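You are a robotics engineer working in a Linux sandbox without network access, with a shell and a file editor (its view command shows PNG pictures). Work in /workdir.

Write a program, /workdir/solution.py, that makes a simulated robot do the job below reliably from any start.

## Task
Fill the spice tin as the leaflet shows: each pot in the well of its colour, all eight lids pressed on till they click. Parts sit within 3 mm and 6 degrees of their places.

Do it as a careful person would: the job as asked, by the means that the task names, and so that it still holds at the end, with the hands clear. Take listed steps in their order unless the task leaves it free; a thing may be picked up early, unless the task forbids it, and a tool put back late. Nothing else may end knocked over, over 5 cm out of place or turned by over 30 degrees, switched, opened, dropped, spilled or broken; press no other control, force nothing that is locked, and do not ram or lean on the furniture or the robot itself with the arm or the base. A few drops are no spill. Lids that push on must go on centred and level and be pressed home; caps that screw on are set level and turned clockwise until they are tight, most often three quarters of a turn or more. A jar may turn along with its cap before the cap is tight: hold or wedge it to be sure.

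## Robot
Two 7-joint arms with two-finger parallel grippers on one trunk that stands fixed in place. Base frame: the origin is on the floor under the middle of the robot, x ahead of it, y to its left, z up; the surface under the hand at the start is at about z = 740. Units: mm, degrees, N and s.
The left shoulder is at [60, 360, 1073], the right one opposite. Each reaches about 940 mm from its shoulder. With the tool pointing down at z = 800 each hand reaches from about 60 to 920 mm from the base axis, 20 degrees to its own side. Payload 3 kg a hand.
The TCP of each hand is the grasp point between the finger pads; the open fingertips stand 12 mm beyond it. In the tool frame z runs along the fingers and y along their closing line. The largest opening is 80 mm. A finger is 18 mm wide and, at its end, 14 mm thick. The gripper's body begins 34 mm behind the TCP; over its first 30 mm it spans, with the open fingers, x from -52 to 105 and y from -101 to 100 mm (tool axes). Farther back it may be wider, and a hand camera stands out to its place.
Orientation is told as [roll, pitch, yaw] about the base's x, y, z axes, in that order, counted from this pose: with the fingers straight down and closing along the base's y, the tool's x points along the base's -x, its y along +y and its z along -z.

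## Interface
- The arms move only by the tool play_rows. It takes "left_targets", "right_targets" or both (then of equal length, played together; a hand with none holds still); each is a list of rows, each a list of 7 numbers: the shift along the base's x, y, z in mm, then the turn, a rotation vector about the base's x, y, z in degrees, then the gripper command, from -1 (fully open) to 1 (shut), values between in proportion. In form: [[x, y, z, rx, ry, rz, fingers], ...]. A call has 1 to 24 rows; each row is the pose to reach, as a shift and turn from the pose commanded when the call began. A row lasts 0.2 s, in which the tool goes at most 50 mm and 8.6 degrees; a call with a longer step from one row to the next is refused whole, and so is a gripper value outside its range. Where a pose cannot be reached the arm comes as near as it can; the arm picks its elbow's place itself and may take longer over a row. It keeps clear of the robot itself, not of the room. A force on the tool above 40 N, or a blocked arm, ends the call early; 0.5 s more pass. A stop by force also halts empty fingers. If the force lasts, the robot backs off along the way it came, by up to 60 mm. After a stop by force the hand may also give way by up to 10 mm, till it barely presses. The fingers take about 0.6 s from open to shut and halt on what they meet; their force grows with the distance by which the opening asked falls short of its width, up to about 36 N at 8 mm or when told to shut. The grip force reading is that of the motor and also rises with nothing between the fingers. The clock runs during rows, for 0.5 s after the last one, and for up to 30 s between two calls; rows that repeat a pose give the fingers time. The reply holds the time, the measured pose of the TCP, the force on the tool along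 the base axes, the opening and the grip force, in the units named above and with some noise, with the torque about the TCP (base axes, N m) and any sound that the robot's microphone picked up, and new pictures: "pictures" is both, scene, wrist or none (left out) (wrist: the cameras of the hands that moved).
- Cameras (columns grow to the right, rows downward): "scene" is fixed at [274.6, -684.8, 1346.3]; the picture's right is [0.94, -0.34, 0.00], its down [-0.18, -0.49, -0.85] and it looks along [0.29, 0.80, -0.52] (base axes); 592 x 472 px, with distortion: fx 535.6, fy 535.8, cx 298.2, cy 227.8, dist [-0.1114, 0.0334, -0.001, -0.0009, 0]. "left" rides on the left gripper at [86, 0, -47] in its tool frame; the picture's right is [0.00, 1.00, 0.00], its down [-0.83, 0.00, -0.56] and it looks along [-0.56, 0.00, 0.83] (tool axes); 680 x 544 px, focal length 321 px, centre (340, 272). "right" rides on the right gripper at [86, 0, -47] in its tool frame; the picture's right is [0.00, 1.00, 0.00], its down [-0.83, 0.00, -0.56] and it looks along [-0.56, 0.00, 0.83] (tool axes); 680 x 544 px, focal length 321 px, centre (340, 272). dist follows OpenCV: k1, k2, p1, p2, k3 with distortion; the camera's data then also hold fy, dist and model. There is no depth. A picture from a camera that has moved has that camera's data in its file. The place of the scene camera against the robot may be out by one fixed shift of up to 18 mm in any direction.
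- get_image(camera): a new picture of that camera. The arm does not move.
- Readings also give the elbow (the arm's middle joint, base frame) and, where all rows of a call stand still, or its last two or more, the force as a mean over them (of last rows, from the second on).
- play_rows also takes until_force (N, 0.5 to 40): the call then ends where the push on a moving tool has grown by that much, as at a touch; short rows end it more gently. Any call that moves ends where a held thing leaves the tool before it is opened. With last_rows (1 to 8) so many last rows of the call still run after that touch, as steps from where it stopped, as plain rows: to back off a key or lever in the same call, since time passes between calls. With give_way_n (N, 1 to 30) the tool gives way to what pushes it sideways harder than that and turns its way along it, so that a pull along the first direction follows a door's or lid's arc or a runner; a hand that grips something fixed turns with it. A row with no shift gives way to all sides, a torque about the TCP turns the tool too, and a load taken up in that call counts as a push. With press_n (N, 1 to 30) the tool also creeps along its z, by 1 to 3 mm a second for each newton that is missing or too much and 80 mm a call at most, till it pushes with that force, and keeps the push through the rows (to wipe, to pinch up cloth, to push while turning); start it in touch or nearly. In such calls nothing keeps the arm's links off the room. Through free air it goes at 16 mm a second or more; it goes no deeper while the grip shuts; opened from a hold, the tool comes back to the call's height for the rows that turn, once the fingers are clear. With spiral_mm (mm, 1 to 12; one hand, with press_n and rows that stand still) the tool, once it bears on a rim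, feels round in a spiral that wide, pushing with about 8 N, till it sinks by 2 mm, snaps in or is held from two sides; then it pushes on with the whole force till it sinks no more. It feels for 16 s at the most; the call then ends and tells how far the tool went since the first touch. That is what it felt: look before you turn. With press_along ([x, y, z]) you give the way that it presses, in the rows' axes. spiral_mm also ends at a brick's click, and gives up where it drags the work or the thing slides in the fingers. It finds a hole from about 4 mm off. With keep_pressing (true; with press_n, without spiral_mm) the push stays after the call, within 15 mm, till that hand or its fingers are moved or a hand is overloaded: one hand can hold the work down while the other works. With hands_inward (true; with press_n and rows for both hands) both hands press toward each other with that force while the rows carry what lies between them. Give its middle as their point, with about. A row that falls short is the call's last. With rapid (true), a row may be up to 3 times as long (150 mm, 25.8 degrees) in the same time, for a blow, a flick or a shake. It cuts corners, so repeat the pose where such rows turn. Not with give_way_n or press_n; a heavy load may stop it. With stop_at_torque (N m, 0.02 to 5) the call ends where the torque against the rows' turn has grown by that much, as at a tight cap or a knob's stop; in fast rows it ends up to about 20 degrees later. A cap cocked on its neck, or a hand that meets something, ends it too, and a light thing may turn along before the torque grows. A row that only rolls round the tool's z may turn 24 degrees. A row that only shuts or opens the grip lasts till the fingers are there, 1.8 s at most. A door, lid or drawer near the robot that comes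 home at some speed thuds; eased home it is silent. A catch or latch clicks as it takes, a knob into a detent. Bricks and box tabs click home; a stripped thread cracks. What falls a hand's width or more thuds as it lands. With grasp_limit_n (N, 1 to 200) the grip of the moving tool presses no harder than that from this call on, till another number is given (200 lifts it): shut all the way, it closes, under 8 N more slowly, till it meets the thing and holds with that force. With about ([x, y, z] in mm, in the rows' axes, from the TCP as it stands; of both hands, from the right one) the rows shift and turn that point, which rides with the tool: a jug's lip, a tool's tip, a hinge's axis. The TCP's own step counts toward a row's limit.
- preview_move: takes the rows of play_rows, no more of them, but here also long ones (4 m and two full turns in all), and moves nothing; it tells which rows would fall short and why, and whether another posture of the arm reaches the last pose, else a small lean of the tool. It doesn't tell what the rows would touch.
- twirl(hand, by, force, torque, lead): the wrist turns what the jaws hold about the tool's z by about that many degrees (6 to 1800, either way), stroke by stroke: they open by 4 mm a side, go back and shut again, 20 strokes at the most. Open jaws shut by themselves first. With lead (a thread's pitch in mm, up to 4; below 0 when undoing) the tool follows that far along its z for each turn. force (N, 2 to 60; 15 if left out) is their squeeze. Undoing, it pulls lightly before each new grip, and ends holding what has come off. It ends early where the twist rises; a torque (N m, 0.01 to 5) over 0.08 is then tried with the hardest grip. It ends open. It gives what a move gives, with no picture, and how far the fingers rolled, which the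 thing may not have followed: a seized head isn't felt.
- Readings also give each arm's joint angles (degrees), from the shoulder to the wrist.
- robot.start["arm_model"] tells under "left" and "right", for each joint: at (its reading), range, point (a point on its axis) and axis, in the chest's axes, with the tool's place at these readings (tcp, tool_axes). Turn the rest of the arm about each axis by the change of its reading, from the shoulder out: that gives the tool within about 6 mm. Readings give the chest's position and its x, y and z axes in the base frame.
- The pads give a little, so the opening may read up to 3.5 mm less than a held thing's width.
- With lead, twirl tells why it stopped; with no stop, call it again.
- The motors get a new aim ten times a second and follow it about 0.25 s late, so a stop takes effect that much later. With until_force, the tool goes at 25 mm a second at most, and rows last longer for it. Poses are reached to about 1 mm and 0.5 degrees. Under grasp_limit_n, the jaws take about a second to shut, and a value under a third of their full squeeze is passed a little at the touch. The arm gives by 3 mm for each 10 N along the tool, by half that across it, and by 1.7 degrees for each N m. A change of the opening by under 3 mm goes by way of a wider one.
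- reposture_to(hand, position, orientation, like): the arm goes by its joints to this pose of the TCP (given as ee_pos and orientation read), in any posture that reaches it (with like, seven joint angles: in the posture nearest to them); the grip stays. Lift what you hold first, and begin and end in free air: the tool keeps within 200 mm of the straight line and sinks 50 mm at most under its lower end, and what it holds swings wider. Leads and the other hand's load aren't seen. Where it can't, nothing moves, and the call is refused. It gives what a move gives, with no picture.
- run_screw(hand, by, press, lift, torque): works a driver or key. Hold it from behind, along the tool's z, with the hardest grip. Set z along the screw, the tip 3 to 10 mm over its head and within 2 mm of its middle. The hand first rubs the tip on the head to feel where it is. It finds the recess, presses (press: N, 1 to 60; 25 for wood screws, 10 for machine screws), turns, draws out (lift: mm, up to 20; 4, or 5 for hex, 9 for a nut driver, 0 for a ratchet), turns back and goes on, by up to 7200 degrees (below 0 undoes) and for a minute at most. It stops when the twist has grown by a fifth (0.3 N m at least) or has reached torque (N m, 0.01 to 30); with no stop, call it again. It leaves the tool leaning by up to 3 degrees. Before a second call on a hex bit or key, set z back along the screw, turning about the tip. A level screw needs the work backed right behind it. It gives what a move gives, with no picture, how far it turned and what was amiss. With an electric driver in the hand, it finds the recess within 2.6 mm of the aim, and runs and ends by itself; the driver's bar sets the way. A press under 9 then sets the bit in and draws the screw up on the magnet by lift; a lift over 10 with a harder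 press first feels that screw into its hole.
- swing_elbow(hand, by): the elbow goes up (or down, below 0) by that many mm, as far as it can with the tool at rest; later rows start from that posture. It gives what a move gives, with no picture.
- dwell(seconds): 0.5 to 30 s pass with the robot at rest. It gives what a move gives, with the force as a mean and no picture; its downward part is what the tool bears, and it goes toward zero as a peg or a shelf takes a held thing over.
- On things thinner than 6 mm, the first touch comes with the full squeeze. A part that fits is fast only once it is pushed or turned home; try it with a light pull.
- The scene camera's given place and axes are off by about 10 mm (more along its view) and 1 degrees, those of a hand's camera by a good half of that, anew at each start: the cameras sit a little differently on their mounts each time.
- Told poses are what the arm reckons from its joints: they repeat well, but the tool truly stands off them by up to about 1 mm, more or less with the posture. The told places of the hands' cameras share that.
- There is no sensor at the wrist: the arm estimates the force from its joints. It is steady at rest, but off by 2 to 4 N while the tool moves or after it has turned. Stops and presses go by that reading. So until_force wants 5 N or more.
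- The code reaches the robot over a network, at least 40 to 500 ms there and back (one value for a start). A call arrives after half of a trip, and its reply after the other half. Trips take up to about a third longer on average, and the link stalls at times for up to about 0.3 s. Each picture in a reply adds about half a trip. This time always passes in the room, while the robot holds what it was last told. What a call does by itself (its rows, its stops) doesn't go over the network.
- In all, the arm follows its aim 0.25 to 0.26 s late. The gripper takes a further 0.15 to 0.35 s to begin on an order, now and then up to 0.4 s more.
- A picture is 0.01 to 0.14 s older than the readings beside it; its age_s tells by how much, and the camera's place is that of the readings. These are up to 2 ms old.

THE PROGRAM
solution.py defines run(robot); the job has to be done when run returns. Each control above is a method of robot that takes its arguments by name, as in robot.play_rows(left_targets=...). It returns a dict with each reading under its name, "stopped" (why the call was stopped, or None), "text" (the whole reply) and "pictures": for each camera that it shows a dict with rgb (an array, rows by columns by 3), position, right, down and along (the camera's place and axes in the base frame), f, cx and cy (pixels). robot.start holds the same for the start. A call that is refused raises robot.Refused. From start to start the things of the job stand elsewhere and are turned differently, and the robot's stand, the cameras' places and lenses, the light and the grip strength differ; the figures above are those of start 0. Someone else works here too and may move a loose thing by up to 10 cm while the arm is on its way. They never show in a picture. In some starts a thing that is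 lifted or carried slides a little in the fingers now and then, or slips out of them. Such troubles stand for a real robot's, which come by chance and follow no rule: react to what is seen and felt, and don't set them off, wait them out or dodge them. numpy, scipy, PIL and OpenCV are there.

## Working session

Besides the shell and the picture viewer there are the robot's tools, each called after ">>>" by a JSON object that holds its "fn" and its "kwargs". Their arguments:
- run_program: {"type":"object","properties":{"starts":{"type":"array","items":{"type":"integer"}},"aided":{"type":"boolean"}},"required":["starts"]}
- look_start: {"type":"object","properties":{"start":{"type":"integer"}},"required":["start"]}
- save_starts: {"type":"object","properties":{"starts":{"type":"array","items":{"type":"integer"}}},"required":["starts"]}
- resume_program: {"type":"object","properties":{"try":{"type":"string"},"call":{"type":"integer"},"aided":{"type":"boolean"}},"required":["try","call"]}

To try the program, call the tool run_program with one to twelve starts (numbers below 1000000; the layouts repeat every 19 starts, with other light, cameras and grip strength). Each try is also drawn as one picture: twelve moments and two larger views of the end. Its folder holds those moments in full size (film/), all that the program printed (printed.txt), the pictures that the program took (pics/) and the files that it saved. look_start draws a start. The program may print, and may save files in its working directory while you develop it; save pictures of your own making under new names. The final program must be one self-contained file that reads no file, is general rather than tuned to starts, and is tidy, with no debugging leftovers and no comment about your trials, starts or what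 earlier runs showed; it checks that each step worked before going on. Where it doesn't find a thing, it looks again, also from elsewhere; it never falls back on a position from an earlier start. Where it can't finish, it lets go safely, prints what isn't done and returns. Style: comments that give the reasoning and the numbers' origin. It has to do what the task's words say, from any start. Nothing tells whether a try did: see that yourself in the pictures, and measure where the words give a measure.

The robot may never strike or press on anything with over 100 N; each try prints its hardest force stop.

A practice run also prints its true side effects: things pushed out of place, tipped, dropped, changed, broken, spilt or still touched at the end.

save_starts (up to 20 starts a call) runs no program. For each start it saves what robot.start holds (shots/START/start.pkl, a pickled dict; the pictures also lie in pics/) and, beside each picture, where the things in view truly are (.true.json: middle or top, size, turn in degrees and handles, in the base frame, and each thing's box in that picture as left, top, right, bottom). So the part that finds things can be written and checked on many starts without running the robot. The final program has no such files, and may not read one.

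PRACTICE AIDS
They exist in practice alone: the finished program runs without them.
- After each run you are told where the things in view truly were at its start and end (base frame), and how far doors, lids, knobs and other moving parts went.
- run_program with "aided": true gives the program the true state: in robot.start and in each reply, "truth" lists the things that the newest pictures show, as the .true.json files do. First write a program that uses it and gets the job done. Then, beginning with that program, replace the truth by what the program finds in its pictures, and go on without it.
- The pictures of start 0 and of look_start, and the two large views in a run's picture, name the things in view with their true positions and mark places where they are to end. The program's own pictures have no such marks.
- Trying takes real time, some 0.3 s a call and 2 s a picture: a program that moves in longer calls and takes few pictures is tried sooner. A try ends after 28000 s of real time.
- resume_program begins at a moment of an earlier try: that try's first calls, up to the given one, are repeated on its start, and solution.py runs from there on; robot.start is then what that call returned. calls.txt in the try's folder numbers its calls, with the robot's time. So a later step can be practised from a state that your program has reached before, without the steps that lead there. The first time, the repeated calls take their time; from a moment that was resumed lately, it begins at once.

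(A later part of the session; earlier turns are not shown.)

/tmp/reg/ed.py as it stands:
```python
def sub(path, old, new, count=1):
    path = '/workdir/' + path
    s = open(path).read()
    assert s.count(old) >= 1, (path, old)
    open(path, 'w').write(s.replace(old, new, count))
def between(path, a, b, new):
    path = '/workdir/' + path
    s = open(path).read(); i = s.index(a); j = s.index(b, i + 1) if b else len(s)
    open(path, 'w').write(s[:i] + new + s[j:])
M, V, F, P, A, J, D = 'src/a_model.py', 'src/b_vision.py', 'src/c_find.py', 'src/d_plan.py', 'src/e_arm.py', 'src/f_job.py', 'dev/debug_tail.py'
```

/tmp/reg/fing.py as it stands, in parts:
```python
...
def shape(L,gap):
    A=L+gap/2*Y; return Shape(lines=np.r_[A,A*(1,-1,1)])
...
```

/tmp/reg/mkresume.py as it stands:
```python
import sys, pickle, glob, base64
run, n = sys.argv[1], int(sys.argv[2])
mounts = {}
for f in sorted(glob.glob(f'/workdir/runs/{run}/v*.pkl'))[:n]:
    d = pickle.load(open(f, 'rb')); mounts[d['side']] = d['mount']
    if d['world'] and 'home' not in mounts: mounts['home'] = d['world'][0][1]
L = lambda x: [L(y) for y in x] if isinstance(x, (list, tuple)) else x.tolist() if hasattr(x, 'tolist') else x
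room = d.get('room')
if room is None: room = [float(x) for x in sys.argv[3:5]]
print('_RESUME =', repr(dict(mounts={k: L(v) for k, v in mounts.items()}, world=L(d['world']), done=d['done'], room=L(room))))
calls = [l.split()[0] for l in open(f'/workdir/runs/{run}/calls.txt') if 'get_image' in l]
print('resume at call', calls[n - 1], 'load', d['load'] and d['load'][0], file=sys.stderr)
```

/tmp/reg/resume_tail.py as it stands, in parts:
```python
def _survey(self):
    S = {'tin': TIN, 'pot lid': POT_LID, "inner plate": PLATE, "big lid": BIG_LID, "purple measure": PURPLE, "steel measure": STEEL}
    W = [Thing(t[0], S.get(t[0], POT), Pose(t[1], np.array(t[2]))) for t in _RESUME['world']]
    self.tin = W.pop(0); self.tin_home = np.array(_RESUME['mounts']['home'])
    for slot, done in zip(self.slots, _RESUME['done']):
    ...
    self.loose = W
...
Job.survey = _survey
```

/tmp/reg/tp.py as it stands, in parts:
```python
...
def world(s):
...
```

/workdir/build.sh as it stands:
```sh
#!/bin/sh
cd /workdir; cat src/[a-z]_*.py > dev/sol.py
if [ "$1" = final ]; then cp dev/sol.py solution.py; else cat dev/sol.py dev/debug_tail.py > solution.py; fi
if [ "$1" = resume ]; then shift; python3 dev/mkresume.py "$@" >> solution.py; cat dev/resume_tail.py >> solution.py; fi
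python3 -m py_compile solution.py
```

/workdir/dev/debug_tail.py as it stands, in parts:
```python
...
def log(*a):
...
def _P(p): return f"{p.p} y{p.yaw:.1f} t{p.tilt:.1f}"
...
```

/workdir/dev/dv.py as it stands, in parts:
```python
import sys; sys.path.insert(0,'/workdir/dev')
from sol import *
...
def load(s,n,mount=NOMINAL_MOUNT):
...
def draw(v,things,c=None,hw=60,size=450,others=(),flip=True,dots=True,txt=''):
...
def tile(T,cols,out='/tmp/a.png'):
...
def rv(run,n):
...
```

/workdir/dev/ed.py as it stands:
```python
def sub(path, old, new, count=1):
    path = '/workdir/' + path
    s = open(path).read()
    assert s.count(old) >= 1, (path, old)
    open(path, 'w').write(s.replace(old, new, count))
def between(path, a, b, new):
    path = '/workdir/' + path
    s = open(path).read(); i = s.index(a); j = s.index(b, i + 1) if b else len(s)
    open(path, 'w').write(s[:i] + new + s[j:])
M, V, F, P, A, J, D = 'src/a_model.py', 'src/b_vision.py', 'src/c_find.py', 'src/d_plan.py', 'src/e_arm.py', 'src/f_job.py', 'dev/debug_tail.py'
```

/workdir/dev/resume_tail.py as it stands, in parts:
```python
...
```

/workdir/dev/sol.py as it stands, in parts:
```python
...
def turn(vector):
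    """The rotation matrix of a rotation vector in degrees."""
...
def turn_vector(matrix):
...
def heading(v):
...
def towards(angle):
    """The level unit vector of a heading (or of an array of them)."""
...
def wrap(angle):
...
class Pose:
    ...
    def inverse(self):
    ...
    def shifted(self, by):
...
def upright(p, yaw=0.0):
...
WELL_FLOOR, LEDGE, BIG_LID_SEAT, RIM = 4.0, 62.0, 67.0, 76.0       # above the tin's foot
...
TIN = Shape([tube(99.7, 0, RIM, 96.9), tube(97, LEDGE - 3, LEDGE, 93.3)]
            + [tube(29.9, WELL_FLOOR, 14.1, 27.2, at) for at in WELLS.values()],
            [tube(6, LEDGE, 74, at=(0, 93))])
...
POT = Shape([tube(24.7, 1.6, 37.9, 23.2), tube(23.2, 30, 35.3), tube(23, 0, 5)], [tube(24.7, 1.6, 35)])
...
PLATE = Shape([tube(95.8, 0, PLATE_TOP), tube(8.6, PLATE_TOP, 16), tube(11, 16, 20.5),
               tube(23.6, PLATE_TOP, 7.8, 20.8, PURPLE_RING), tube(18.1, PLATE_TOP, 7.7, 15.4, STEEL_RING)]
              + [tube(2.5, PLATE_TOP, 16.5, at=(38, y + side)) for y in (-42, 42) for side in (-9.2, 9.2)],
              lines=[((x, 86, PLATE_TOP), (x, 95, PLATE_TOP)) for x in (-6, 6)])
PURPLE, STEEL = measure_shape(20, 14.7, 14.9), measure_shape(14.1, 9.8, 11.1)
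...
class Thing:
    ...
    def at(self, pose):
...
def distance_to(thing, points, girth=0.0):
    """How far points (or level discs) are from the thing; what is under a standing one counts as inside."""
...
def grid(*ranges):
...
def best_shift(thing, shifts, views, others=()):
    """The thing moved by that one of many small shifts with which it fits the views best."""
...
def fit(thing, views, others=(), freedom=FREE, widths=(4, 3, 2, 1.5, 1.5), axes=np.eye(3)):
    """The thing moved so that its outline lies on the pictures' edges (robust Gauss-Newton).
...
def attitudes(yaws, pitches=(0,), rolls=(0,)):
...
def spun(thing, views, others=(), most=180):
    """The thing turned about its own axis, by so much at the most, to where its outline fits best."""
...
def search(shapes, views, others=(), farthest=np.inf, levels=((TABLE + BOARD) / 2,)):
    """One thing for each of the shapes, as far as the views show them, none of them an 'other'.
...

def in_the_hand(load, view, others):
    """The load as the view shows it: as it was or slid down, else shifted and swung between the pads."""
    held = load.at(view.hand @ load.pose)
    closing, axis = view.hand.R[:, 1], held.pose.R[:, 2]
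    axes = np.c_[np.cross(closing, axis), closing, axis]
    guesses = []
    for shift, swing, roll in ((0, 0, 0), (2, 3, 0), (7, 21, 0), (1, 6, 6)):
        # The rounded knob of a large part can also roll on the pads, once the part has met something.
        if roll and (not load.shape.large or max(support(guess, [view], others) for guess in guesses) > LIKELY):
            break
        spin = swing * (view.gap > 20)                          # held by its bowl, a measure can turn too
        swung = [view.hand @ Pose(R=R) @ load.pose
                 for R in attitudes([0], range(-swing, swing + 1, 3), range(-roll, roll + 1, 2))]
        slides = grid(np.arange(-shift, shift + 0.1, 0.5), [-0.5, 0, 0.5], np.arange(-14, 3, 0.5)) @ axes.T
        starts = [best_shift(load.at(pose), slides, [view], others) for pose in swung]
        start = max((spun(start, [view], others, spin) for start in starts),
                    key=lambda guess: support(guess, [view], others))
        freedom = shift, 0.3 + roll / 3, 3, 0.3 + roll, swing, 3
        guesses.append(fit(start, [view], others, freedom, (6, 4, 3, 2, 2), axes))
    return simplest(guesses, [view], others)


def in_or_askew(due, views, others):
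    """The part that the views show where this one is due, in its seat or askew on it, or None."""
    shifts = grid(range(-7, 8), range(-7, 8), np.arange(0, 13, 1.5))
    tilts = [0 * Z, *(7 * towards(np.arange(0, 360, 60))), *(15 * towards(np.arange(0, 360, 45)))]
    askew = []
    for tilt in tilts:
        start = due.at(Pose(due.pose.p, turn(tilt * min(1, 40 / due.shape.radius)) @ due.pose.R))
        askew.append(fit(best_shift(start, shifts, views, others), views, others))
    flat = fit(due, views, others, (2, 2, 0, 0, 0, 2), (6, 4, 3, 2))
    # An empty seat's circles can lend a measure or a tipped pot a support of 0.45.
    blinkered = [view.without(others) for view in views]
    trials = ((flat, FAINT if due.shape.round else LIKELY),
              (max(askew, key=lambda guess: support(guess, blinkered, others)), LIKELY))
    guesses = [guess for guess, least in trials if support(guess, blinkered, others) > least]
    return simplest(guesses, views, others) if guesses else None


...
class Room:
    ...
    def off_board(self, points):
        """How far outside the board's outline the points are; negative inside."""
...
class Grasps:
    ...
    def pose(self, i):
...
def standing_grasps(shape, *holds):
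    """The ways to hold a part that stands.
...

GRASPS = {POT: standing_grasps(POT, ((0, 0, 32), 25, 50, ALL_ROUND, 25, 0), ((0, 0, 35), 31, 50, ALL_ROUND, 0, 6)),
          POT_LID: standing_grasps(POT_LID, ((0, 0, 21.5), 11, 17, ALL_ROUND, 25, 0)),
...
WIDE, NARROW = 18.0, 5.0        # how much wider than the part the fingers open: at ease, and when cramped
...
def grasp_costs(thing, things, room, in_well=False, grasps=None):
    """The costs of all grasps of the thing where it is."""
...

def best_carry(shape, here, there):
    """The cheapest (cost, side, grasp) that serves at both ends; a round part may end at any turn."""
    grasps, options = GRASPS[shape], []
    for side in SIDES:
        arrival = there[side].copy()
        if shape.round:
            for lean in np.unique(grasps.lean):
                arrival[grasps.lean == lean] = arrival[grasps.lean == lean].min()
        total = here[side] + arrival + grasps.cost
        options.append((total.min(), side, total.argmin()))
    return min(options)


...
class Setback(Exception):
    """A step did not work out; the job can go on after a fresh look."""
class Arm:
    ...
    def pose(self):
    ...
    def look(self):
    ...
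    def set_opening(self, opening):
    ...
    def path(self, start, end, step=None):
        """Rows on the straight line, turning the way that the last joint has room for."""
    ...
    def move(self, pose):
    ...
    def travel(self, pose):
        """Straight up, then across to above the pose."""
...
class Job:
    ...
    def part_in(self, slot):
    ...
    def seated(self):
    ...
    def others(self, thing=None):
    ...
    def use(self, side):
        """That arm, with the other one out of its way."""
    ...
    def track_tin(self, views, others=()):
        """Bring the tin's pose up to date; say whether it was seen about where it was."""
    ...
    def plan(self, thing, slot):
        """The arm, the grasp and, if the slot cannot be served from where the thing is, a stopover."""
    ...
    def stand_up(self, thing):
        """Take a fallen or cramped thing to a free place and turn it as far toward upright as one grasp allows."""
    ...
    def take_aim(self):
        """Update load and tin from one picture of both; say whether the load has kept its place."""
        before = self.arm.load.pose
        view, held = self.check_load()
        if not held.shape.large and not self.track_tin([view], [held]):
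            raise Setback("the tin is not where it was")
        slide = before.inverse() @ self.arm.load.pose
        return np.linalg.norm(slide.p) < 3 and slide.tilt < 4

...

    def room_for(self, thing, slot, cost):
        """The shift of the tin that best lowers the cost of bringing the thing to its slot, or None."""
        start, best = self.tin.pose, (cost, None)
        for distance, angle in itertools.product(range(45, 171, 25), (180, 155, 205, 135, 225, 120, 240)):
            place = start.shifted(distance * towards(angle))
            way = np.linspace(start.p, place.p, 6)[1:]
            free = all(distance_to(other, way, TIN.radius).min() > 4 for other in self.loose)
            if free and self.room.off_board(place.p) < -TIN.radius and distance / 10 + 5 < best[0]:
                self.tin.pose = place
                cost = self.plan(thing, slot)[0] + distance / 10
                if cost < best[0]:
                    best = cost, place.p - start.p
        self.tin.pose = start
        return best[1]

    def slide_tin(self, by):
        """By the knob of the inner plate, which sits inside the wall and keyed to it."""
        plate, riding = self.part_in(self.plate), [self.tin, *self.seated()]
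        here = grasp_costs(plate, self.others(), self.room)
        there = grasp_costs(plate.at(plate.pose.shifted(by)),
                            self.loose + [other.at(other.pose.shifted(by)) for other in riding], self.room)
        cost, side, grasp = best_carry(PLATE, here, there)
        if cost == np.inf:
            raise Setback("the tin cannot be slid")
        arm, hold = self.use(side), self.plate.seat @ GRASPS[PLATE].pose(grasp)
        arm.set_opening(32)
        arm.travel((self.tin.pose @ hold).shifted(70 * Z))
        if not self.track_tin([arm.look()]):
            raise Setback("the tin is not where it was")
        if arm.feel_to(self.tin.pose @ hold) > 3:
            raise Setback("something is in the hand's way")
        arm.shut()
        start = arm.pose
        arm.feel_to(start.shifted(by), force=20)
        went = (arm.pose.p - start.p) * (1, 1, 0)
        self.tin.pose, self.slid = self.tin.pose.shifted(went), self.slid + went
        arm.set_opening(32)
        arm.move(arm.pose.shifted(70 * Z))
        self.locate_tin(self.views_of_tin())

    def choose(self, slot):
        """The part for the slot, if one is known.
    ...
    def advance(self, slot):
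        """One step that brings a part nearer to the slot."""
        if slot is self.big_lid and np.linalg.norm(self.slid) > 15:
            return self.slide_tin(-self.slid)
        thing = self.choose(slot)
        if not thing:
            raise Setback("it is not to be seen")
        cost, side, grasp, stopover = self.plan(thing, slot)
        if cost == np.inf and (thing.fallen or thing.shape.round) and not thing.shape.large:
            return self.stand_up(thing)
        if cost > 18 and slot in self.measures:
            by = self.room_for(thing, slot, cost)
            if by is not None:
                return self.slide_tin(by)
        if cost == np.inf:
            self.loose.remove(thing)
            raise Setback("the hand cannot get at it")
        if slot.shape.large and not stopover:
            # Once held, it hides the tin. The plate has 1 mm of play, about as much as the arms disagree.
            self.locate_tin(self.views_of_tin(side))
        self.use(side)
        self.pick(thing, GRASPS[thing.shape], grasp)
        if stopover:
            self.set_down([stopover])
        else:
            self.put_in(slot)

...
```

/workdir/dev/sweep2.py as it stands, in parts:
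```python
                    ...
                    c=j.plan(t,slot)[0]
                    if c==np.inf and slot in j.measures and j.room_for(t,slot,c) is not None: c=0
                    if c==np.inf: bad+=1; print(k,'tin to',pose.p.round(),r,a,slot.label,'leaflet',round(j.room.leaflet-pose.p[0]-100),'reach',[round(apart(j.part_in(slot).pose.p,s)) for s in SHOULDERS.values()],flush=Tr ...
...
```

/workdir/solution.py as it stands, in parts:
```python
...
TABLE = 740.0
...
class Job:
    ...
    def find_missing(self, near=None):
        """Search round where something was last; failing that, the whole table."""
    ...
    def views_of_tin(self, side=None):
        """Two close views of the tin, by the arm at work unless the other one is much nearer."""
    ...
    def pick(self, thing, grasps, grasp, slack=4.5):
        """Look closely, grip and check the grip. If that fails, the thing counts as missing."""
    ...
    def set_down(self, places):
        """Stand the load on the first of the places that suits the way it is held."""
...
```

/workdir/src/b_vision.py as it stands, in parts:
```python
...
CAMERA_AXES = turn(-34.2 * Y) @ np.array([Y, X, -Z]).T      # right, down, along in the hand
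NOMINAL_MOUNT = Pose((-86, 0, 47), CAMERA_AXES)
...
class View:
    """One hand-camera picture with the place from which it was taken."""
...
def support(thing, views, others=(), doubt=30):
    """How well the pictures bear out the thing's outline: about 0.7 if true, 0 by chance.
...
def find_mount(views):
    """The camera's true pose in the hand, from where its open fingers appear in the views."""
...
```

View /tmp/a.png

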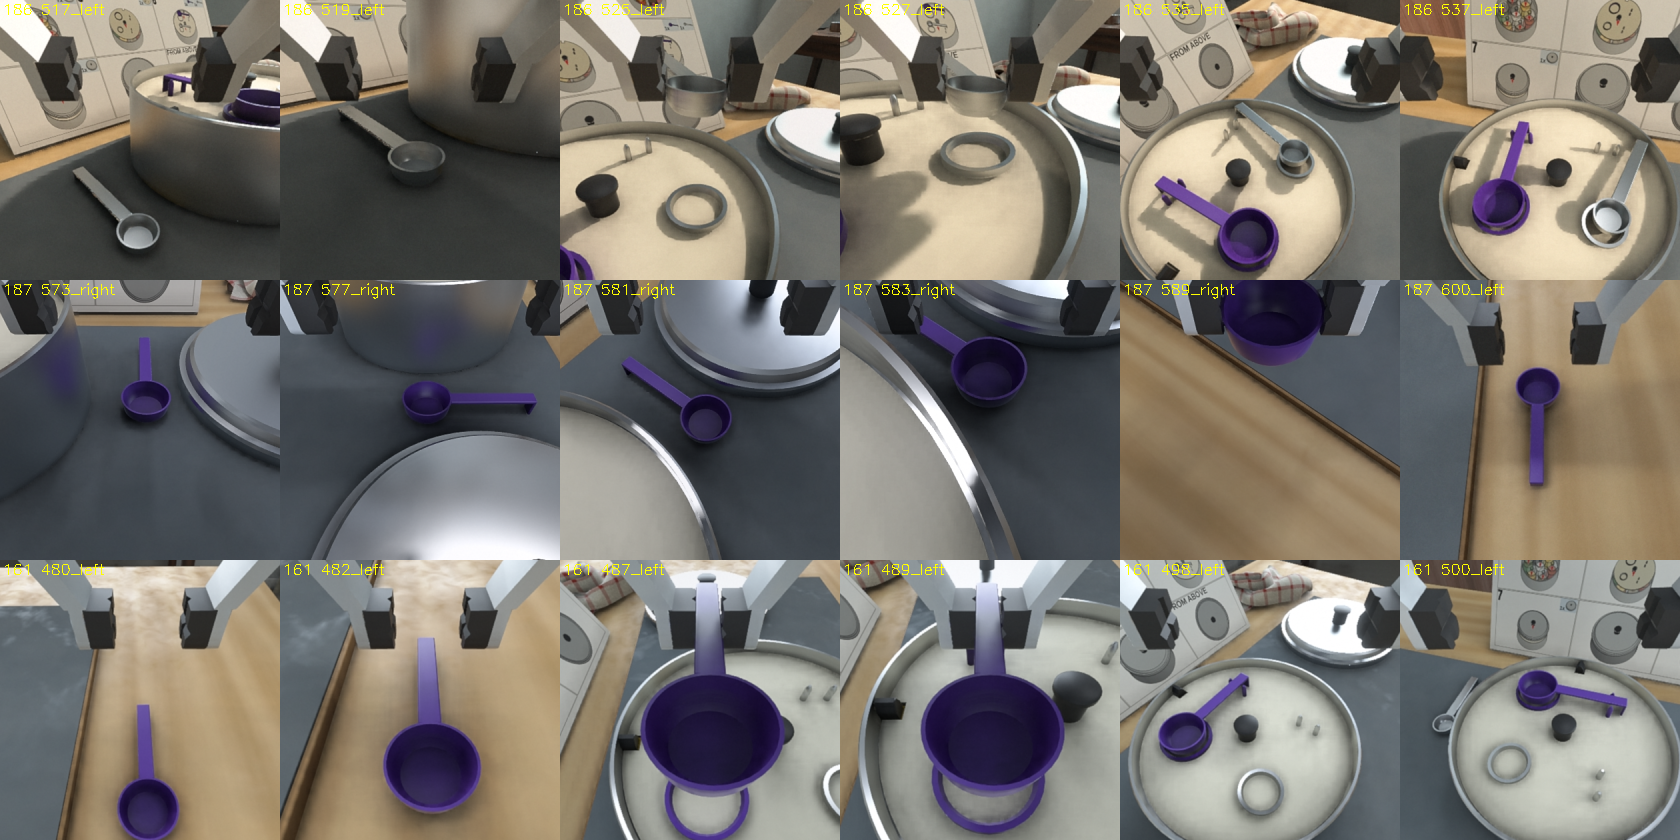

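```bash
cd /workdir && python3 - <<'E'
import sys,glob,json; sys.path.insert(0,'/workdir/dev')
from dv import *
T=[]
for r,I in (('032_start187',range(169,175)),('027_start161',range(129,135))):
    F=sorted(glob.glob(f'/workdir/runs/{r}/pics/*.png'),key=lambda f:int(f.split('/')[-1].split('_')[0]))
    for i in I:
        f=F[i]; im=cv2.resize(np.array(Image.open(f).convert('RGB'))[::-1,::-1][20:440,130:550].copy(),(260,260),interpolation=cv2.INTER_AREA)
        cv2.putText(im,r[-3:]+' '+f.split('/')[-1][:-4],(2,14),0,.5,(255,255,0)); T.append(im)
tile(T,6)
E
```

```text
(no output)
```

View /tmp/a.png

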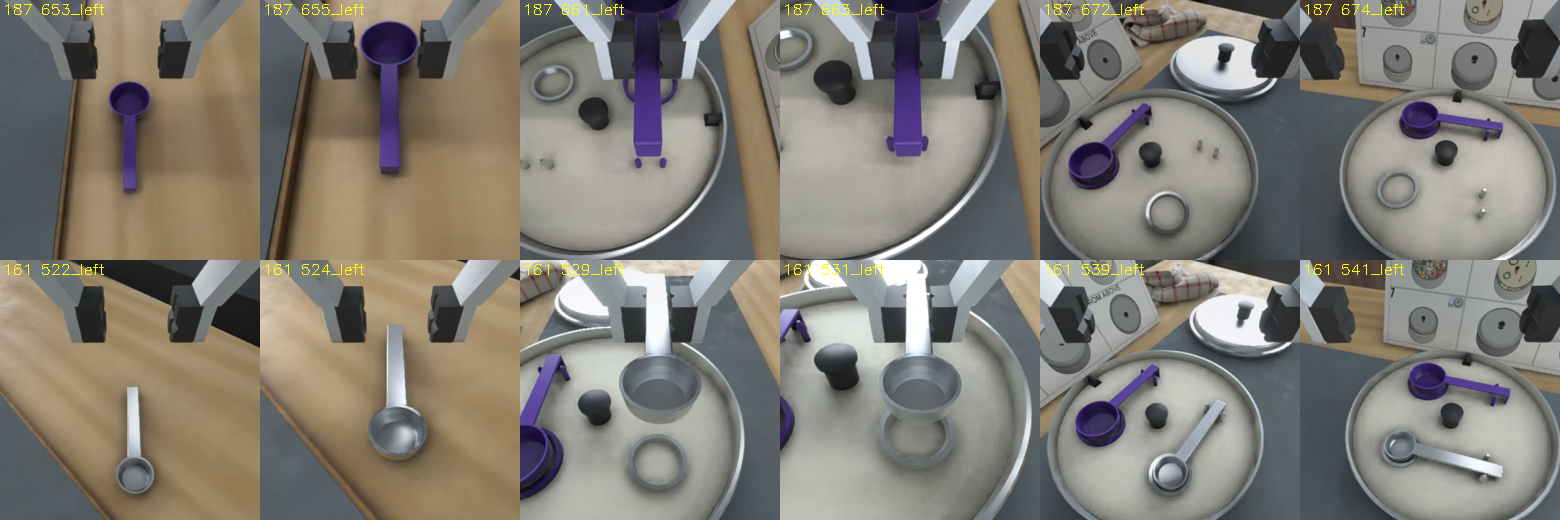

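```bash
cd /workdir && cat >> dev/dv.py <<'E'
def pv(run,name,gap=80,mount=NOMINAL_MOUNT):
    """A view from a clean run's picture."""
    import json
    f=f'/workdir/runs/{run}/pics/{name}'; pic=json.load(open(f+'.json')); pic['rgb']=np.array(Image.open(f+'.png').convert('RGB'))
    R=turn(turn_vector(np.transpose([pic[k] for k in ('right','down','along')])))@CAMERA_AXES.T
    return View(pic,np.array(pic['position'])-R@NOMINAL_MOUNT.p,gap,mount)
E
cat > dev/t186.py <<'E'
import sys; sys.path.insert(0,'/workdir/dev')
from dv import *
r='032_start186'; import glob,os
N=sorted(os.path.basename(f)[:-4] for f in glob.glob(f'/workdir/runs/{r}/pics/0[01]*_left.png'))[1:4]
mount=find_mount([pv(r,n) for n in N])[0]
far,near=pv(r,'517_left',46,mount),pv(r,'519_left',46,mount)
t=search([STEEL],[far,near])[0]; print(t.pose.p,t.pose.yaw,support(t,[far,near]))
hand=near.hand.shifted(-32*Z); load=t.at(hand.inverse()@t.pose); print('load',load.pose.p,load.pose.yaw,load.pose.tilt)
T=[]
for n in ('525_left','527_left'):
    v=pv(r,n,26,mount); was=load.at(v.hand@load.pose); held=in_the_hand(load,v,[])
    d=was.pose.inverse()@held.pose; print(n,d.p,d.yaw,d.tilt,support(was,[v]),support(held,[v]))
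    T+=[draw(v,[was],was.pose.p,40,380),draw(v,[held],was.pose.p,40,380)]
    load.pose=v.hand.inverse()@held.pose
tile(T,4)
E
python3 dev/t186.py; sed -n '/^def outline/,/^def find_mount/p' src/b_vision.py
```

```text
[695.07 231.61 752.  ] 0.4436895317544638 0.766867126943162
load [ -3.21   0.   -20.85] 39.93917781742898 20.08062179186007
525_left [-0.44 -0.52  2.58] 6.010976833019868 0.10681197915550464 -0.052757831769512216 0.422896840424054
527_left [-0.12 -0.11 -0.04] 0.9933663583532425 0.07201207413411932 0.3399224686557089 0.3302295383945336
def outline(thing, view, others=()):
    """The thing's edge points and tangents that this view shows, in the thing's frame."""
    points, tangents = thing.shape.edges(thing.pose.local(view.camera.p))
    seen = view.shows(thing.pose.apply(points), [thing, *others])
    return points[seen], tangents[seen]


def support(thing, views, others=(), doubt=30):
    """How well the pictures bear out the thing's outline: about 0.7 if true, 0 by chance.

    Doubt is a number of points counted as blank, so that a few lucky ones prove nothing.
    """
    total, count = 0.0, doubt
    for view in views:
        points, tangents = outline(thing, view, others)
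        if len(points):
            total += view.edginess(thing.pose.apply(points), tangents @ thing.pose.R.T).sum()
            count += len(points)
    return total / count


def grid(*ranges):
    return np.array(list(itertools.product(*ranges)), float)


def best_shift(thing, shifts, views, others=()):
    """The thing moved by that one of many small shifts with which it fits the views best."""
    total = np.zeros(len(shifts))
    for view in views:
        points, tangents = outline(thing, view, others)
        if len(points):
            total += view.edginess(thing.pose.apply(points), tangents @ thing.pose.R.T, shifts[:, None]).sum(1)
    return thing.at(thing.pose.shifted(shifts[total.argmax()]))


def best_turn(thing, attitudes, views, others=()):
    """The thing in that one of many attitudes in which it fits the views best."""
    total, R = np.zeros(len(attitudes)), np.swapaxes(attitudes, 1, 2)
    for view in views:
        points, tangents = outline(thing, view, others)
        if len(points):
            total += view.edginess(points @ R + thing.pose.p, tangents @ R).sum(1)
    return thing.at(Pose(thing.pose.p, attitudes[total.argmax()]))


# How far a fit may be expected to move a thing: mm along, then degrees about x, y and z.
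FLAT = (10, 10, 0, 0, 0, 10)
FREE = (10, 10, 10, 15, 15, 15)


def fit(thing, views, others=(), freedom=FREE, widths=(4, 3, 2, 1.5, 1.5), axes=np.eye(3)):
    """The thing moved so that its outline lies on the pictures' edges (robust Gauss-Newton).

    Edges are sought within each of the widths (pixels) in turn; freedom counts in the axes.
    """
    scale = np.kron(np.eye(2), axes) * np.r_[freedom[:3], np.radians(freedom[3:])]
    moved = np.zeros(6)
    for width in widths:
        pivot = thing.middle
        rows = []
        for view in views:
            points, tangents = outline(thing, view, others)
            if not len(points):
                continue
            points = thing.pose.apply(points)
            pixels, normals = view.project(points), view.normals(points, tangents @ thing.pose.R.T)
            q = view.camera.local(points)
            # Pixels that an edge moves along its normal for each mm that its point moves.
            gain = np.c_[normals, -(normals * q[:, :2]).sum(1) / q[:, 2]] * view.focal / q[:, 2:]
            gain = gain @ view.camera.R.T
            rows.append(np.c_[np.c_[gain, np.cross(points - pivot, gain)] @ scale,
                              np.transpose(view.nearest_edges(pixels, normals, width))])
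        if not rows:
            break
        rows = np.vstack(rows)
        J, miss, sure, step = rows[:, :6], rows[:, 6], rows[:, 7], np.zeros(6)
        for _ in range(6):
            weighted = J.T * sure / (1 + ((miss - J @ step) / (0.35 * width)) ** 2)
            step = np.linalg.solve(weighted @ J + np.eye(6), weighted @ miss - moved)
        moved += step
        shift, spin = np.split(scale @ step, 2)
        thing = thing.at(Pose(pivot + shift, turn(np.degrees(spin))) @ thing.pose.shifted(-pivot))
    return thing


# Edges of a wide-open finger (pad, its border with the metal, the metal's outline), measured
# with a camera whose mount was known from a bundle adjustment.
FINGER_EDGES = np.array([
    [(-6.0, 1.0, -11.9), (-6.0, 8.5, -11.9)], [(-8.68, 9.39, -11.6), (-9.03, 9.34, 5.6)],
    [(-8.0, 8.0, 5.8), (8.0, 8.0, 5.8)], [(8.75, 1.0, 5.34), (8.75, 7.6, 5.34)],
    [(-8.77, 14.17, -11.0), (-8.78, 14.48, 5.0)], [(-9.03, 16.27, 6.82), (-10.21, 24.22, 20.55)],
    [(9.03, 8.72, 7.12), (9.9, 15.17, 18.35)]]) + 40 * Y
OPEN_FINGERS = Shape(lines=np.r_[FINGER_EDGES, FINGER_EDGES * (1, -1, 1)])


def find_mount(views):
```

View /tmp/a.png

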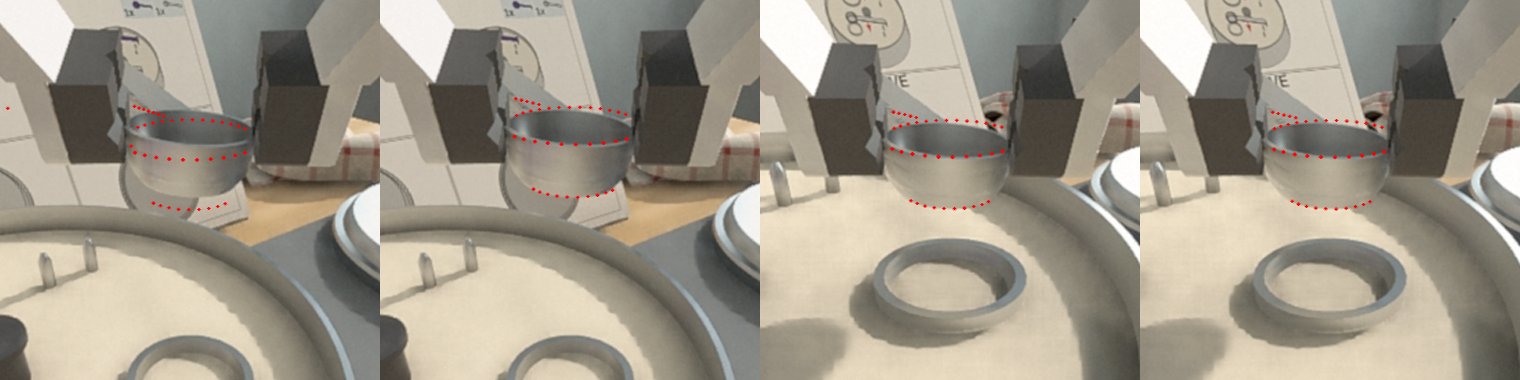

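```bash
cd /workdir && cat > dev/t186b.py <<'E'
exec(open('/workdir/dev/t186.py').read().split('T=[]')[0])
T=[]
for n in ('525_left','527_left'):
    v=pv(r,n,26,mount); C=[]
    sl=grid(np.arange(-4,4.1,1),[-.5,0,.5],np.arange(-5,6,.5))@v.hand.R.T
    for sw in range(-12,13,3):
      for ro in (-6,-3,0,3,6):
        for sp in range(-30,16,3):
            g=best_shift(load.at(v.hand@Pose(load.pose.p,attitudes([0],[sw],[ro])[0]@load.pose.R@turn(sp*Z))),sl,[v]); C.append((support(g,[v]),sw,ro,sp,g))
    C.sort(key=lambda c:-c[0])
    for c in C[:4]+[c for c in C if c[2]==0][:2]: print(n,np.round(c[:4],2))
    g=fit(C[0][4],[v]); T.append(draw(v,[g],g.pose.p,40,380)); print(support(g,[v]))
    g=[c for c in C if c[2]==0][0][4]; T.append(draw(v,[g],g.pose.p,40,380))
tile(T,4)
E
python3 dev/t186b.py
```

```text
[695.07 231.61 752.  ] 0.4436895317544638 0.766867126943162
load [ -3.21   0.   -20.85] 39.93917781742898 20.08062179186007
525_left [  0.54   3.     3.   -24.  ]
525_left [  0.53   3.     6.   -24.  ]
525_left [ 0.53  3.    3.   -3.  ]
525_left [0.49 3.   3.   0.  ]
525_left [  0.43   3.     0.   -24.  ]
525_left [0.43 0.   0.   6.  ]
0.5218502793959596
527_left [  0.58   3.     3.   -24.  ]
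527_left [  0.53   3.     6.   -24.  ]
527_left [  0.52   0.     3.   -18.  ]
527_left [  0.51   3.     0.   -24.  ]
527_left [  0.51   3.     0.   -24.  ]
527_left [  0.48   0.     0.   -18.  ]
0.5019691064391423
```

View /tmp/a.png

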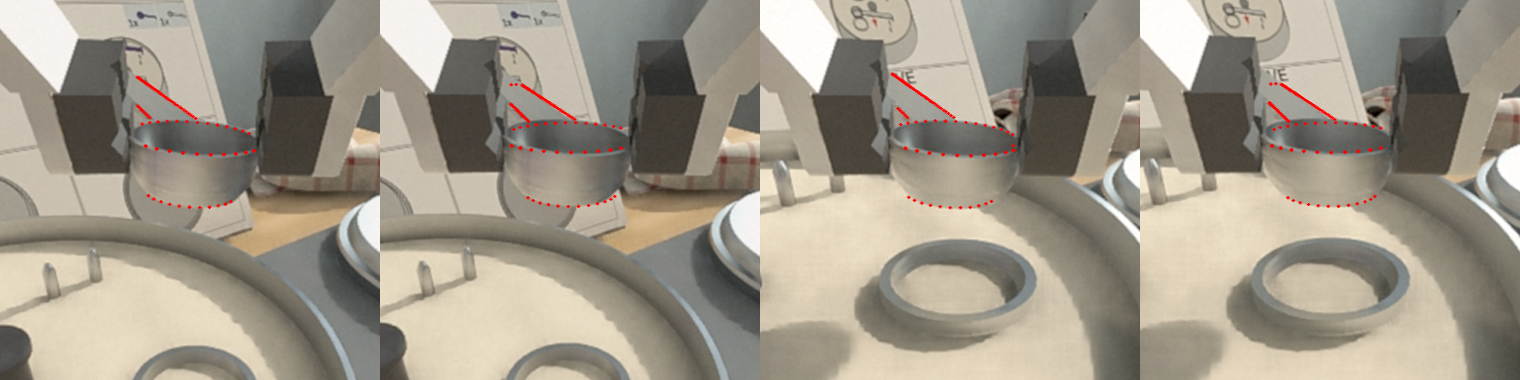

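```bash
cd /workdir && python3 - <<'E'
import sys; sys.path.insert(0,'dev')
from ed import *
sub(F,'''        spin = swing * (view.gap > 20)                          # held by its bowl, a measure can turn too
        swung = [view.hand @ Pose(R=R) @ load.pose
                 for R in attitudes([0], range(-swing, swing + 1, 3), range(-roll, roll + 1, 2))]
''','''        spin = swing * (view.gap > 20 and not load.shape.round)     # held by its bowl, a measure can turn too
        swung = [view.hand @ Pose(R=R) @ load.pose @ upright((0, 0, 0), yaw) for yaw in {-spin, 0, spin}
                 for R in attitudes([0], range(-swing, swing + 1, 3), range(-roll, roll + 1, 2))]
''')
sub(F,'''max((spun(start, [view], others, spin) for start in starts),''','''max((spun(start, [view], others, spin // 2) for start in starts),''')
E
./build.sh final; cat > dev/tspin.py <<'E'
import sys,glob,time; sys.path.insert(0,'/workdir/dev')
from dv import *
import sol,re
cv2.setNumThreads(1)
src=open('/workdir/dev/final_v2.py').read(); ns=dict(vars(sol)); exec(src[src.index('def in_the_hand'):src.index('def in_or_askew')],ns); old=ns['in_the_hand']
runs=sorted(glob.glob('/workdir/runs/02[0-68]_*'))[int(sys.argv[1])::2]
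for run in runs:
    r=run.split('/')[-1]
    for f in sorted(glob.glob(run+'/v*.pkl'))[60:]:
        d=pickle.load(open(f,'rb'))
        if d['load'] and 'measure' in d['load'][0] and d['gap']>20 and d['truth']:
            v=rv(r,int(f[-7:-4])); tr=[t for t in v.truth if t['name']==v.load.name]
            if not tr or v.held.pose.tilt>30: continue
            out=[]
            for fn in (old,in_the_hand):
                t0=time.time(); h=fn(v.load,v,[v.world[0]]); out+=[wrap(h.pose.yaw-tr[0]['yaw']),h.pose.tilt,support(h,[v]),time.time()-t0]
            print(r,v.n,v.load.name[:5],'prior',round(wrap(v.held.pose.yaw-tr[0]['yaw'])),'true tilt',tr[0]['tilt'],np.round(out,1),flush=True)
E
export OMP_NUM_THREADS=1 OPENBLAS_NUM_THREADS=1; python3 dev/t186.py; timeout 500 python3 dev/tspin.py 0 > /tmp/p0.txt 2>&1 & timeout 500 python3 dev/tspin.py 1 > /tmp/p1.txt 2>&1; wait; cat /tmp/p0.txt /tmp/p1.txt | head -70
```

```text
[695.07 231.61 752.  ] 0.4436895317544638 0.766867126943162
load [ -3.21   0.   -20.85] 39.93917781742898 20.08062179186007
525_left [-0.44 -0.52  2.58] 6.010976833019868 0.10681197915550464 -0.052757831769512216 0.422896840424054
527_left [ 1.84 -1.86 -1.48] -29.018802363179176 2.422747888632688 0.3399224686557089 0.49944300607603653
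020_start76 111 purpl prior 2 true tilt 0 [-1.   0.3  0.6  0.4 -1.   0.3  0.6  1. ]
020_start79 126 purpl prior 0 true tilt 0 [-0.9  0.4  0.6  0.4 -0.9  0.4  0.6  1.2]
020_start83 110 purpl prior 1 true tilt 0 [0.8 0.1 0.5 0.4 0.8 0.1 0.5 1.2]
020_start92 129 purpl prior -1 true tilt 0 [-1.3  0.1  0.6  0.4 -1.3  0.1  0.6  1.1]
023_start130 188 purpl prior 0 true tilt 0 [0.7 0.  0.6 0.4 0.7 0.  0.6 1.3]
025_start142 105 purpl prior 0 true tilt 0 [0.1 0.3 0.6 0.4 0.1 0.3 0.6 1.3]
025_start144 109 purpl prior 0 true tilt 1 [0.1 0.2 0.6 0.3 0.1 0.2 0.6 0.9]
026_start152 104 purpl prior 0 true tilt 0 [0.6 0.1 0.6 0.8 0.6 0.1 0.6 2. ]
026_start154 103 purpl prior -1 true tilt 0 [-0.2  0.1  0.6  0.4 -0.2  0.1  0.6  1.3]
028_start163 114 purpl prior 0 true tilt 0 [-0.5  0.6  0.6  0.3 -0.5  0.6  0.6  0.9]
020_start78 120 purpl prior 0 true tilt 0 [-0.7  0.2  0.6  0.4 -0.7  0.2  0.6  1.1]
020_start80 111 purpl prior 0 true tilt 0 [0.  0.2 0.6 0.7 0.  0.2 0.6 1.9]
020_start85 111 purpl prior 0 true tilt 1 [0.1 0.5 0.6 0.4 0.1 0.5 0.6 1.2]
023_start133 197 purpl prior 0 true tilt 1 [-1.9  0.4  0.6  0.3 -1.9  0.4  0.6  0.9]
025_start143 108 purpl prior 0 true tilt 0 [0.1 0.2 0.6 0.8 0.1 0.2 0.6 2.1]
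025_start147 109 purpl prior -12 true tilt 2 [-0.2  0.7  0.6  0.4  0.4  2.5  0.6  1. ]
025_start149 107 purpl prior -1 true tilt 0 [0.5 0.2 0.6 0.4 0.5 0.2 0.6 1.2]
026_start153 131 purpl prior 0 true tilt 0 [0.7 0.5 0.6 0.4 0.7 0.5 0.6 1.3]
028_start161 117 purpl prior 1 true tilt 0 [1.1 0.3 0.6 0.4 1.1 0.3 0.6 1.4]
```

```bash
cd /workdir && python3 - <<'E'
import sys; sys.path.insert(0,'dev')
from ed import *
sub(J,'''        return np.linalg.norm(slide.p) < 3 and slide.tilt < 4''','''        return np.linalg.norm(slide.p) < 3 and np.linalg.norm(turn_vector(slide.R)) < 4''')
sub(P,'''GRASPS = {POT:''','''def wall_grasps(angle):
    """Ways to pinch the tin's wall above the ledge, on the side that has about this heading."""
    return standing_grasps(TIN, *[(98.3 * towards(a) + (RIM - 5) * Z, LEDGE + 4, 3, (a - 90, a + 90), 20, 0)
                                  for a in (angle, angle - 15, angle + 15)])


GRASPS = {POT:''')
sub(P,'''def best_carry(shape, here, there):''','''def best_carry(shape, here, there, grasps=None):''')
sub(P,'''    grasps, options = GRASPS[shape], []''','''    grasps, options = grasps or GRASPS[shape], []''')
s=open(J).read()
a,b=s.index('    def room_for('),s.index('        if not self.track_tin([arm.look()]):')
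s=s[:a]+'''    def cost_if_slid(self, by, thing, slot):
        """The cost of bringing the thing to its slot, were the tin shifted by so much."""
        start, self.tin.pose = self.tin.pose, self.tin.pose.shifted(by)
        cost = self.plan(thing, slot)[0]
        self.tin.pose = start
        return cost

    def room_for(self, thing, slot, cost):
        """The shift of the tin, on the board, that best lowers that cost, or None."""
        best = cost, None
        for distance, angle in itertools.product(range(45, 171, 25), (180, 155, 205, 135, 225, 120, 240, 90, 270)):
            by = distance * towards(angle)
            way = self.tin.pose.p + np.linspace(by / 5, by, 5)
            free = all(distance_to(other, way, TIN.radius).min() > 4 for other in self.loose)
            if free and self.room.off_board(way[-1]) < 5 - TIN.radius and distance / 10 + 5 < best[0]:
                cost = self.cost_if_slid(by, thing, slot) + distance / 10
                if cost < best[0]:
                    best = cost, by
        return best[1]

    def slide_tin(self, by):
        """By its wall or, once the inner plate sits inside that and keyed to it, by the plate's knob."""
        if self.plate.filled:
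            handle, grasps = self.part_in(self.plate), GRASPS[PLATE]
        else:
            handle, grasps = self.tin, wall_grasps(heading(by) - self.tin.pose.yaw)
        riding = [thing.at(thing.pose.shifted(by)) for thing in (self.tin, *self.seated())]
        here = grasp_costs(handle, self.others(), self.room, grasps=grasps)
        there = grasp_costs(handle.at(handle.pose.shifted(by)), self.loose + riding, self.room, grasps=grasps)
        cost, side, grasp = best_carry(handle.shape, here, there, grasps)
        if cost == np.inf:
            raise Setback("the tin cannot be slid")
        arm, hold = self.use(side), self.tin.pose.inverse() @ handle.pose @ grasps.pose(grasp)
        opening = grasps.width[grasp] + 2 * NARROW
        arm.set_opening(opening)
        arm.travel((self.tin.pose @ hold).shifted(70 * Z))
'''+s[b:]
open(J,'w').write(s)
sub(J,'''        arm.set_opening(32)
        arm.move(''','''        arm.set_opening(opening)
        arm.move(''')
sub(J,'''        if slot is self.big_lid and np.linalg.norm(self.slid) > 15:
            return self.slide_tin(-self.slid)
        thing = self.choose(slot)
        if not thing:
            raise Setback("it is not to be seen")
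        cost, side, grasp, stopover = self.plan(thing, slot)
        if cost == np.inf and (thing.fallen or thing.shape.round) and not thing.shape.large:
            return self.stand_up(thing)
        if cost > 18 and slot in self.measures:
            by = self.room_for(thing, slot, cost)
            if by is not None:
                return self.slide_tin(by)
''','''        thing = self.choose(slot)
        if not thing:
            raise Setback("it is not to be seen")
        if slot is self.big_lid and np.linalg.norm(self.slid) > 15:
            if self.cost_if_slid(-self.slid, thing, slot) < np.inf:
                return self.slide_tin(-self.slid)
        cost, side, grasp, stopover = self.plan(thing, slot)
        if not thing.fallen and (cost == np.inf or (cost > 18 and slot in self.measures)):
            by = self.room_for(thing, slot, cost)
            if by is not None:
                return self.slide_tin(by)
        if cost == np.inf and (thing.fallen or thing.shape.round) and not thing.shape.large:
            return self.stand_up(thing)
''')
E
./build.sh final; grep -n "_wrap\|^def \|^_" dev/debug_tail.py | cut -c1-170; sed -i 's/if c==np.inf and slot in j.measures and j.room_for(t,slot,c) is not None: c=0/if c==np.inf:\n                        by=j.room_for(t,slot,c); print("  slide",slot.label,by,flush=True)\n                        if by is not None: c=0; j.tin.pose=j.tin.pose.shifted(by)/' dev/sweep2.py; cd dev; export OMP_NUM_THREADS=1 OPENBLAS_NUM_THREADS=1; timeout 550 python3 sweep2.py 13 > /tmp/s2.txt 2>&1 & timeout 550 python3 sweep2.py 18 10 > /tmp/s3.txt 2>&1; wait; cat /tmp/s2.txt /tmp/s3.txt
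```

```text
6:_LOG = []; _N = [0]; _TRUTH = [None]; _R = [None]
7:def log(*a):
9:_MID = {TIN: (0,0,38), PLATE: (0,0,10.3), BIG_LID: (0,0,23.5), POT: (0,0,19), POT_LID: (0,0,12), PURPLE: (34,0,7.4), STEEL: (37,0,5.4)}
10:def _err(th):
17:def _P(p): return f"{p.p} y{p.yaw:.1f} t{p.tilt:.1f}"
18:def _look(self):
27:_JOB = [None]
28:def _wrap(cls, name, before=None, after=None):
40:def _init(self, r, *a): _JOB[0] = self; _R[0] = self.arms['left'].readings
41:_wrap(Job, '__init__', after=_init)
42:def _played(self, r, poses, **k):
48:_wrap(Arm, 'play', after=_played)
49:_wrap(Job, 'recover', before=lambda s, slot: log('!! RECOVER', slot.label, _P(s.arm.pose), s.arm.gap, [l[:150] for l in _R[0]['text'].split('\n') if l.startswith(('hea
50:_QUIET = [0]
51:_wrap(Job, 'room_for', before=lambda *a: _QUIET.append(1), after=lambda *a: _QUIET.pop())
52:_wrap(Job, 'plan', after=lambda s, r, th, slot: _QUIET[-1] or log('PLAN', slot.label, _P(th.pose), f'cost {r[0]:.1f}', r[1], 'lean', GRASPS[th.shape].lean[r[2]], 'w', 
53:_wrap(Job, 'recheck', after=lambda s, r, th, views: log('  recheck', [v.n for v in views], r, f'{support(th, views, s.others(th)):.2f}', _P(th.pose), _err(th)))
54:_G = [None]; _simplest = simplest
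55:def simplest(g, views, others=()):
57:def _cl(s, r):
59:_wrap(Job, 'check_load', after=_cl)
60:_wrap(Job, 'pick', after=lambda s, r, th, G, g, *a: log('  picked', *a, s.arm.load.pose.p, np.degrees(s.arm.load.pose.R[:2, 2]), s.arm.gap, np.int32(_R[0][s.arm.side +
61:_SUP = [0]; _support = support
62:def support(*a, **k):
64:_wrap(Job, 'track_tin', after=lambda s, r, views, *a: log('  tin', [v.n for v in views][-3:], r, f'{_SUP[0]:.2f}', _P(s.tin.pose), _err(s.tin)))
65:_wrap(Job, 'scan', after=lambda s, r, *a: r and log('STOCK', r[0].n, r[-1].n, {}))
66:_wrap(Job, 'name_new_pots', after=lambda s, r, old, views: log('  new', [(t.name, _P(t.pose)) for t in s.loose if t not in old and (old or t.pose.tilt > .1)], 'missing
67:_identify = identify
68:def identify(suspect, views, others):
73:_gone = is_gone
74:def is_gone(thing, views, others):
78:_Q = lambda s: np.int32(_R[0][s.arm.side + '_joint angles'])
79:_wrap(Job, 'stand_up', before=lambda s, th: log('!! STAND UP', th.name, _P(th.pose)))
80:_wrap(Job, 'lower_to', after=lambda s, r, pose: log('  lowered', _P(pose), 'hand', s.arm.side, _P(s.arm.pose), _Q(s), _R[0][s.arm.side + '_elbow']))
81:_wrap(Job, 'find_missing', before=lambda s, *a, **k: log('!! FIND', [x.label for x in s.missing()], a))
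82:def _pa(s, r, slot, views):
84:_wrap(Job, 'part_at', after=_pa)
85:_wrap(Job, 'slide_tin', before=lambda s, by: log('SLIDE', by))
86:_run = run
87:def run(robot):
  slide turmeric pot [-63.44  29.58   0.  ]
  slide purple measure [-70.   0.   0.]
  slide turmeric pot [-40.78  19.02   0.  ]
  slide purple measure [-22.5   38.97   0.  ]
layout 13 tin cases 6 bad 0 207 s
  slide mustard pot [-40.78  19.02   0.  ]
layout 18 tin cases 2 bad 0 22 s
  slide steel measure [-40.78  19.02   0.  ]
  slide steel measure [ 0. 45.  0.]
  slide steel measure [-67.18  67.18   0.  ]
layout 10 tin cases 3 bad 0 191 s
```

```bash
cd /workdir && cat > dev/sab_far.py <<'E'
_survey0, _fill0, _walls0 = Job.survey, Job.fill, wall_grasps
_SHORT = [0]
def _survey(self):
    global wall_grasps
    _survey0(self)
    if self.tin.pose.p[0] > 770:
        wall_grasps = lambda a: _walls0(a + 180)
        self.slide_tin(np.array([44.0, 0, 0]))
        wall_grasps, self.slid = _walls0, np.zeros(3)
        log('!! SETUP tin at', _P(self.tin.pose))
    else:
        _SHORT[0] = 1
        thing = self.choose(self.pots[0]); others = self.others(thing); here = grasp_costs(thing, others, self.room)
        for gap in (42, 46, 51, 60):
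            opts = []
            for x in (420, 528, 640, 720):
                pose = upright((x, self.room.wall - gap, TABLE))
                if min(distance_to(o, thing.at(pose).points).min() for o in others) > 15:
                    opts.append((*best_carry(POT, here, grasp_costs(thing.at(pose), others, self.room)), x, pose))
            cost, side, grasp, x, pose = min(opts, key=lambda o: o[0])
            if cost < np.inf: break
        self.use(side); self.pick(thing, GRASPS[POT], grasp); self.set_down([pose])
        log('!! SETUP pot at', pose.p, gap, cost)
        self.loose.pop(); self.views_of_tin(); self.find_missing(pose.p - 80 * Y)
Job.survey = _survey
Job.fill = lambda self, slot: _fill0(self, slot) if not _SHORT[0] or slot is self.pots[0] else None
E
./build.sh; cat dev/sab_far.py >> solution.py; python3 -m py_compile solution.py; cat dev/sum.sh
```

```text
for r in /workdir/runs/$1*; do echo == $(basename $r); grep -E "!!|END|SLIDE|Error|reach" $r/log.txt | grep -v "FIND \[\]" | cut -c1-${2:-150} | head -${3:-14}; done
```

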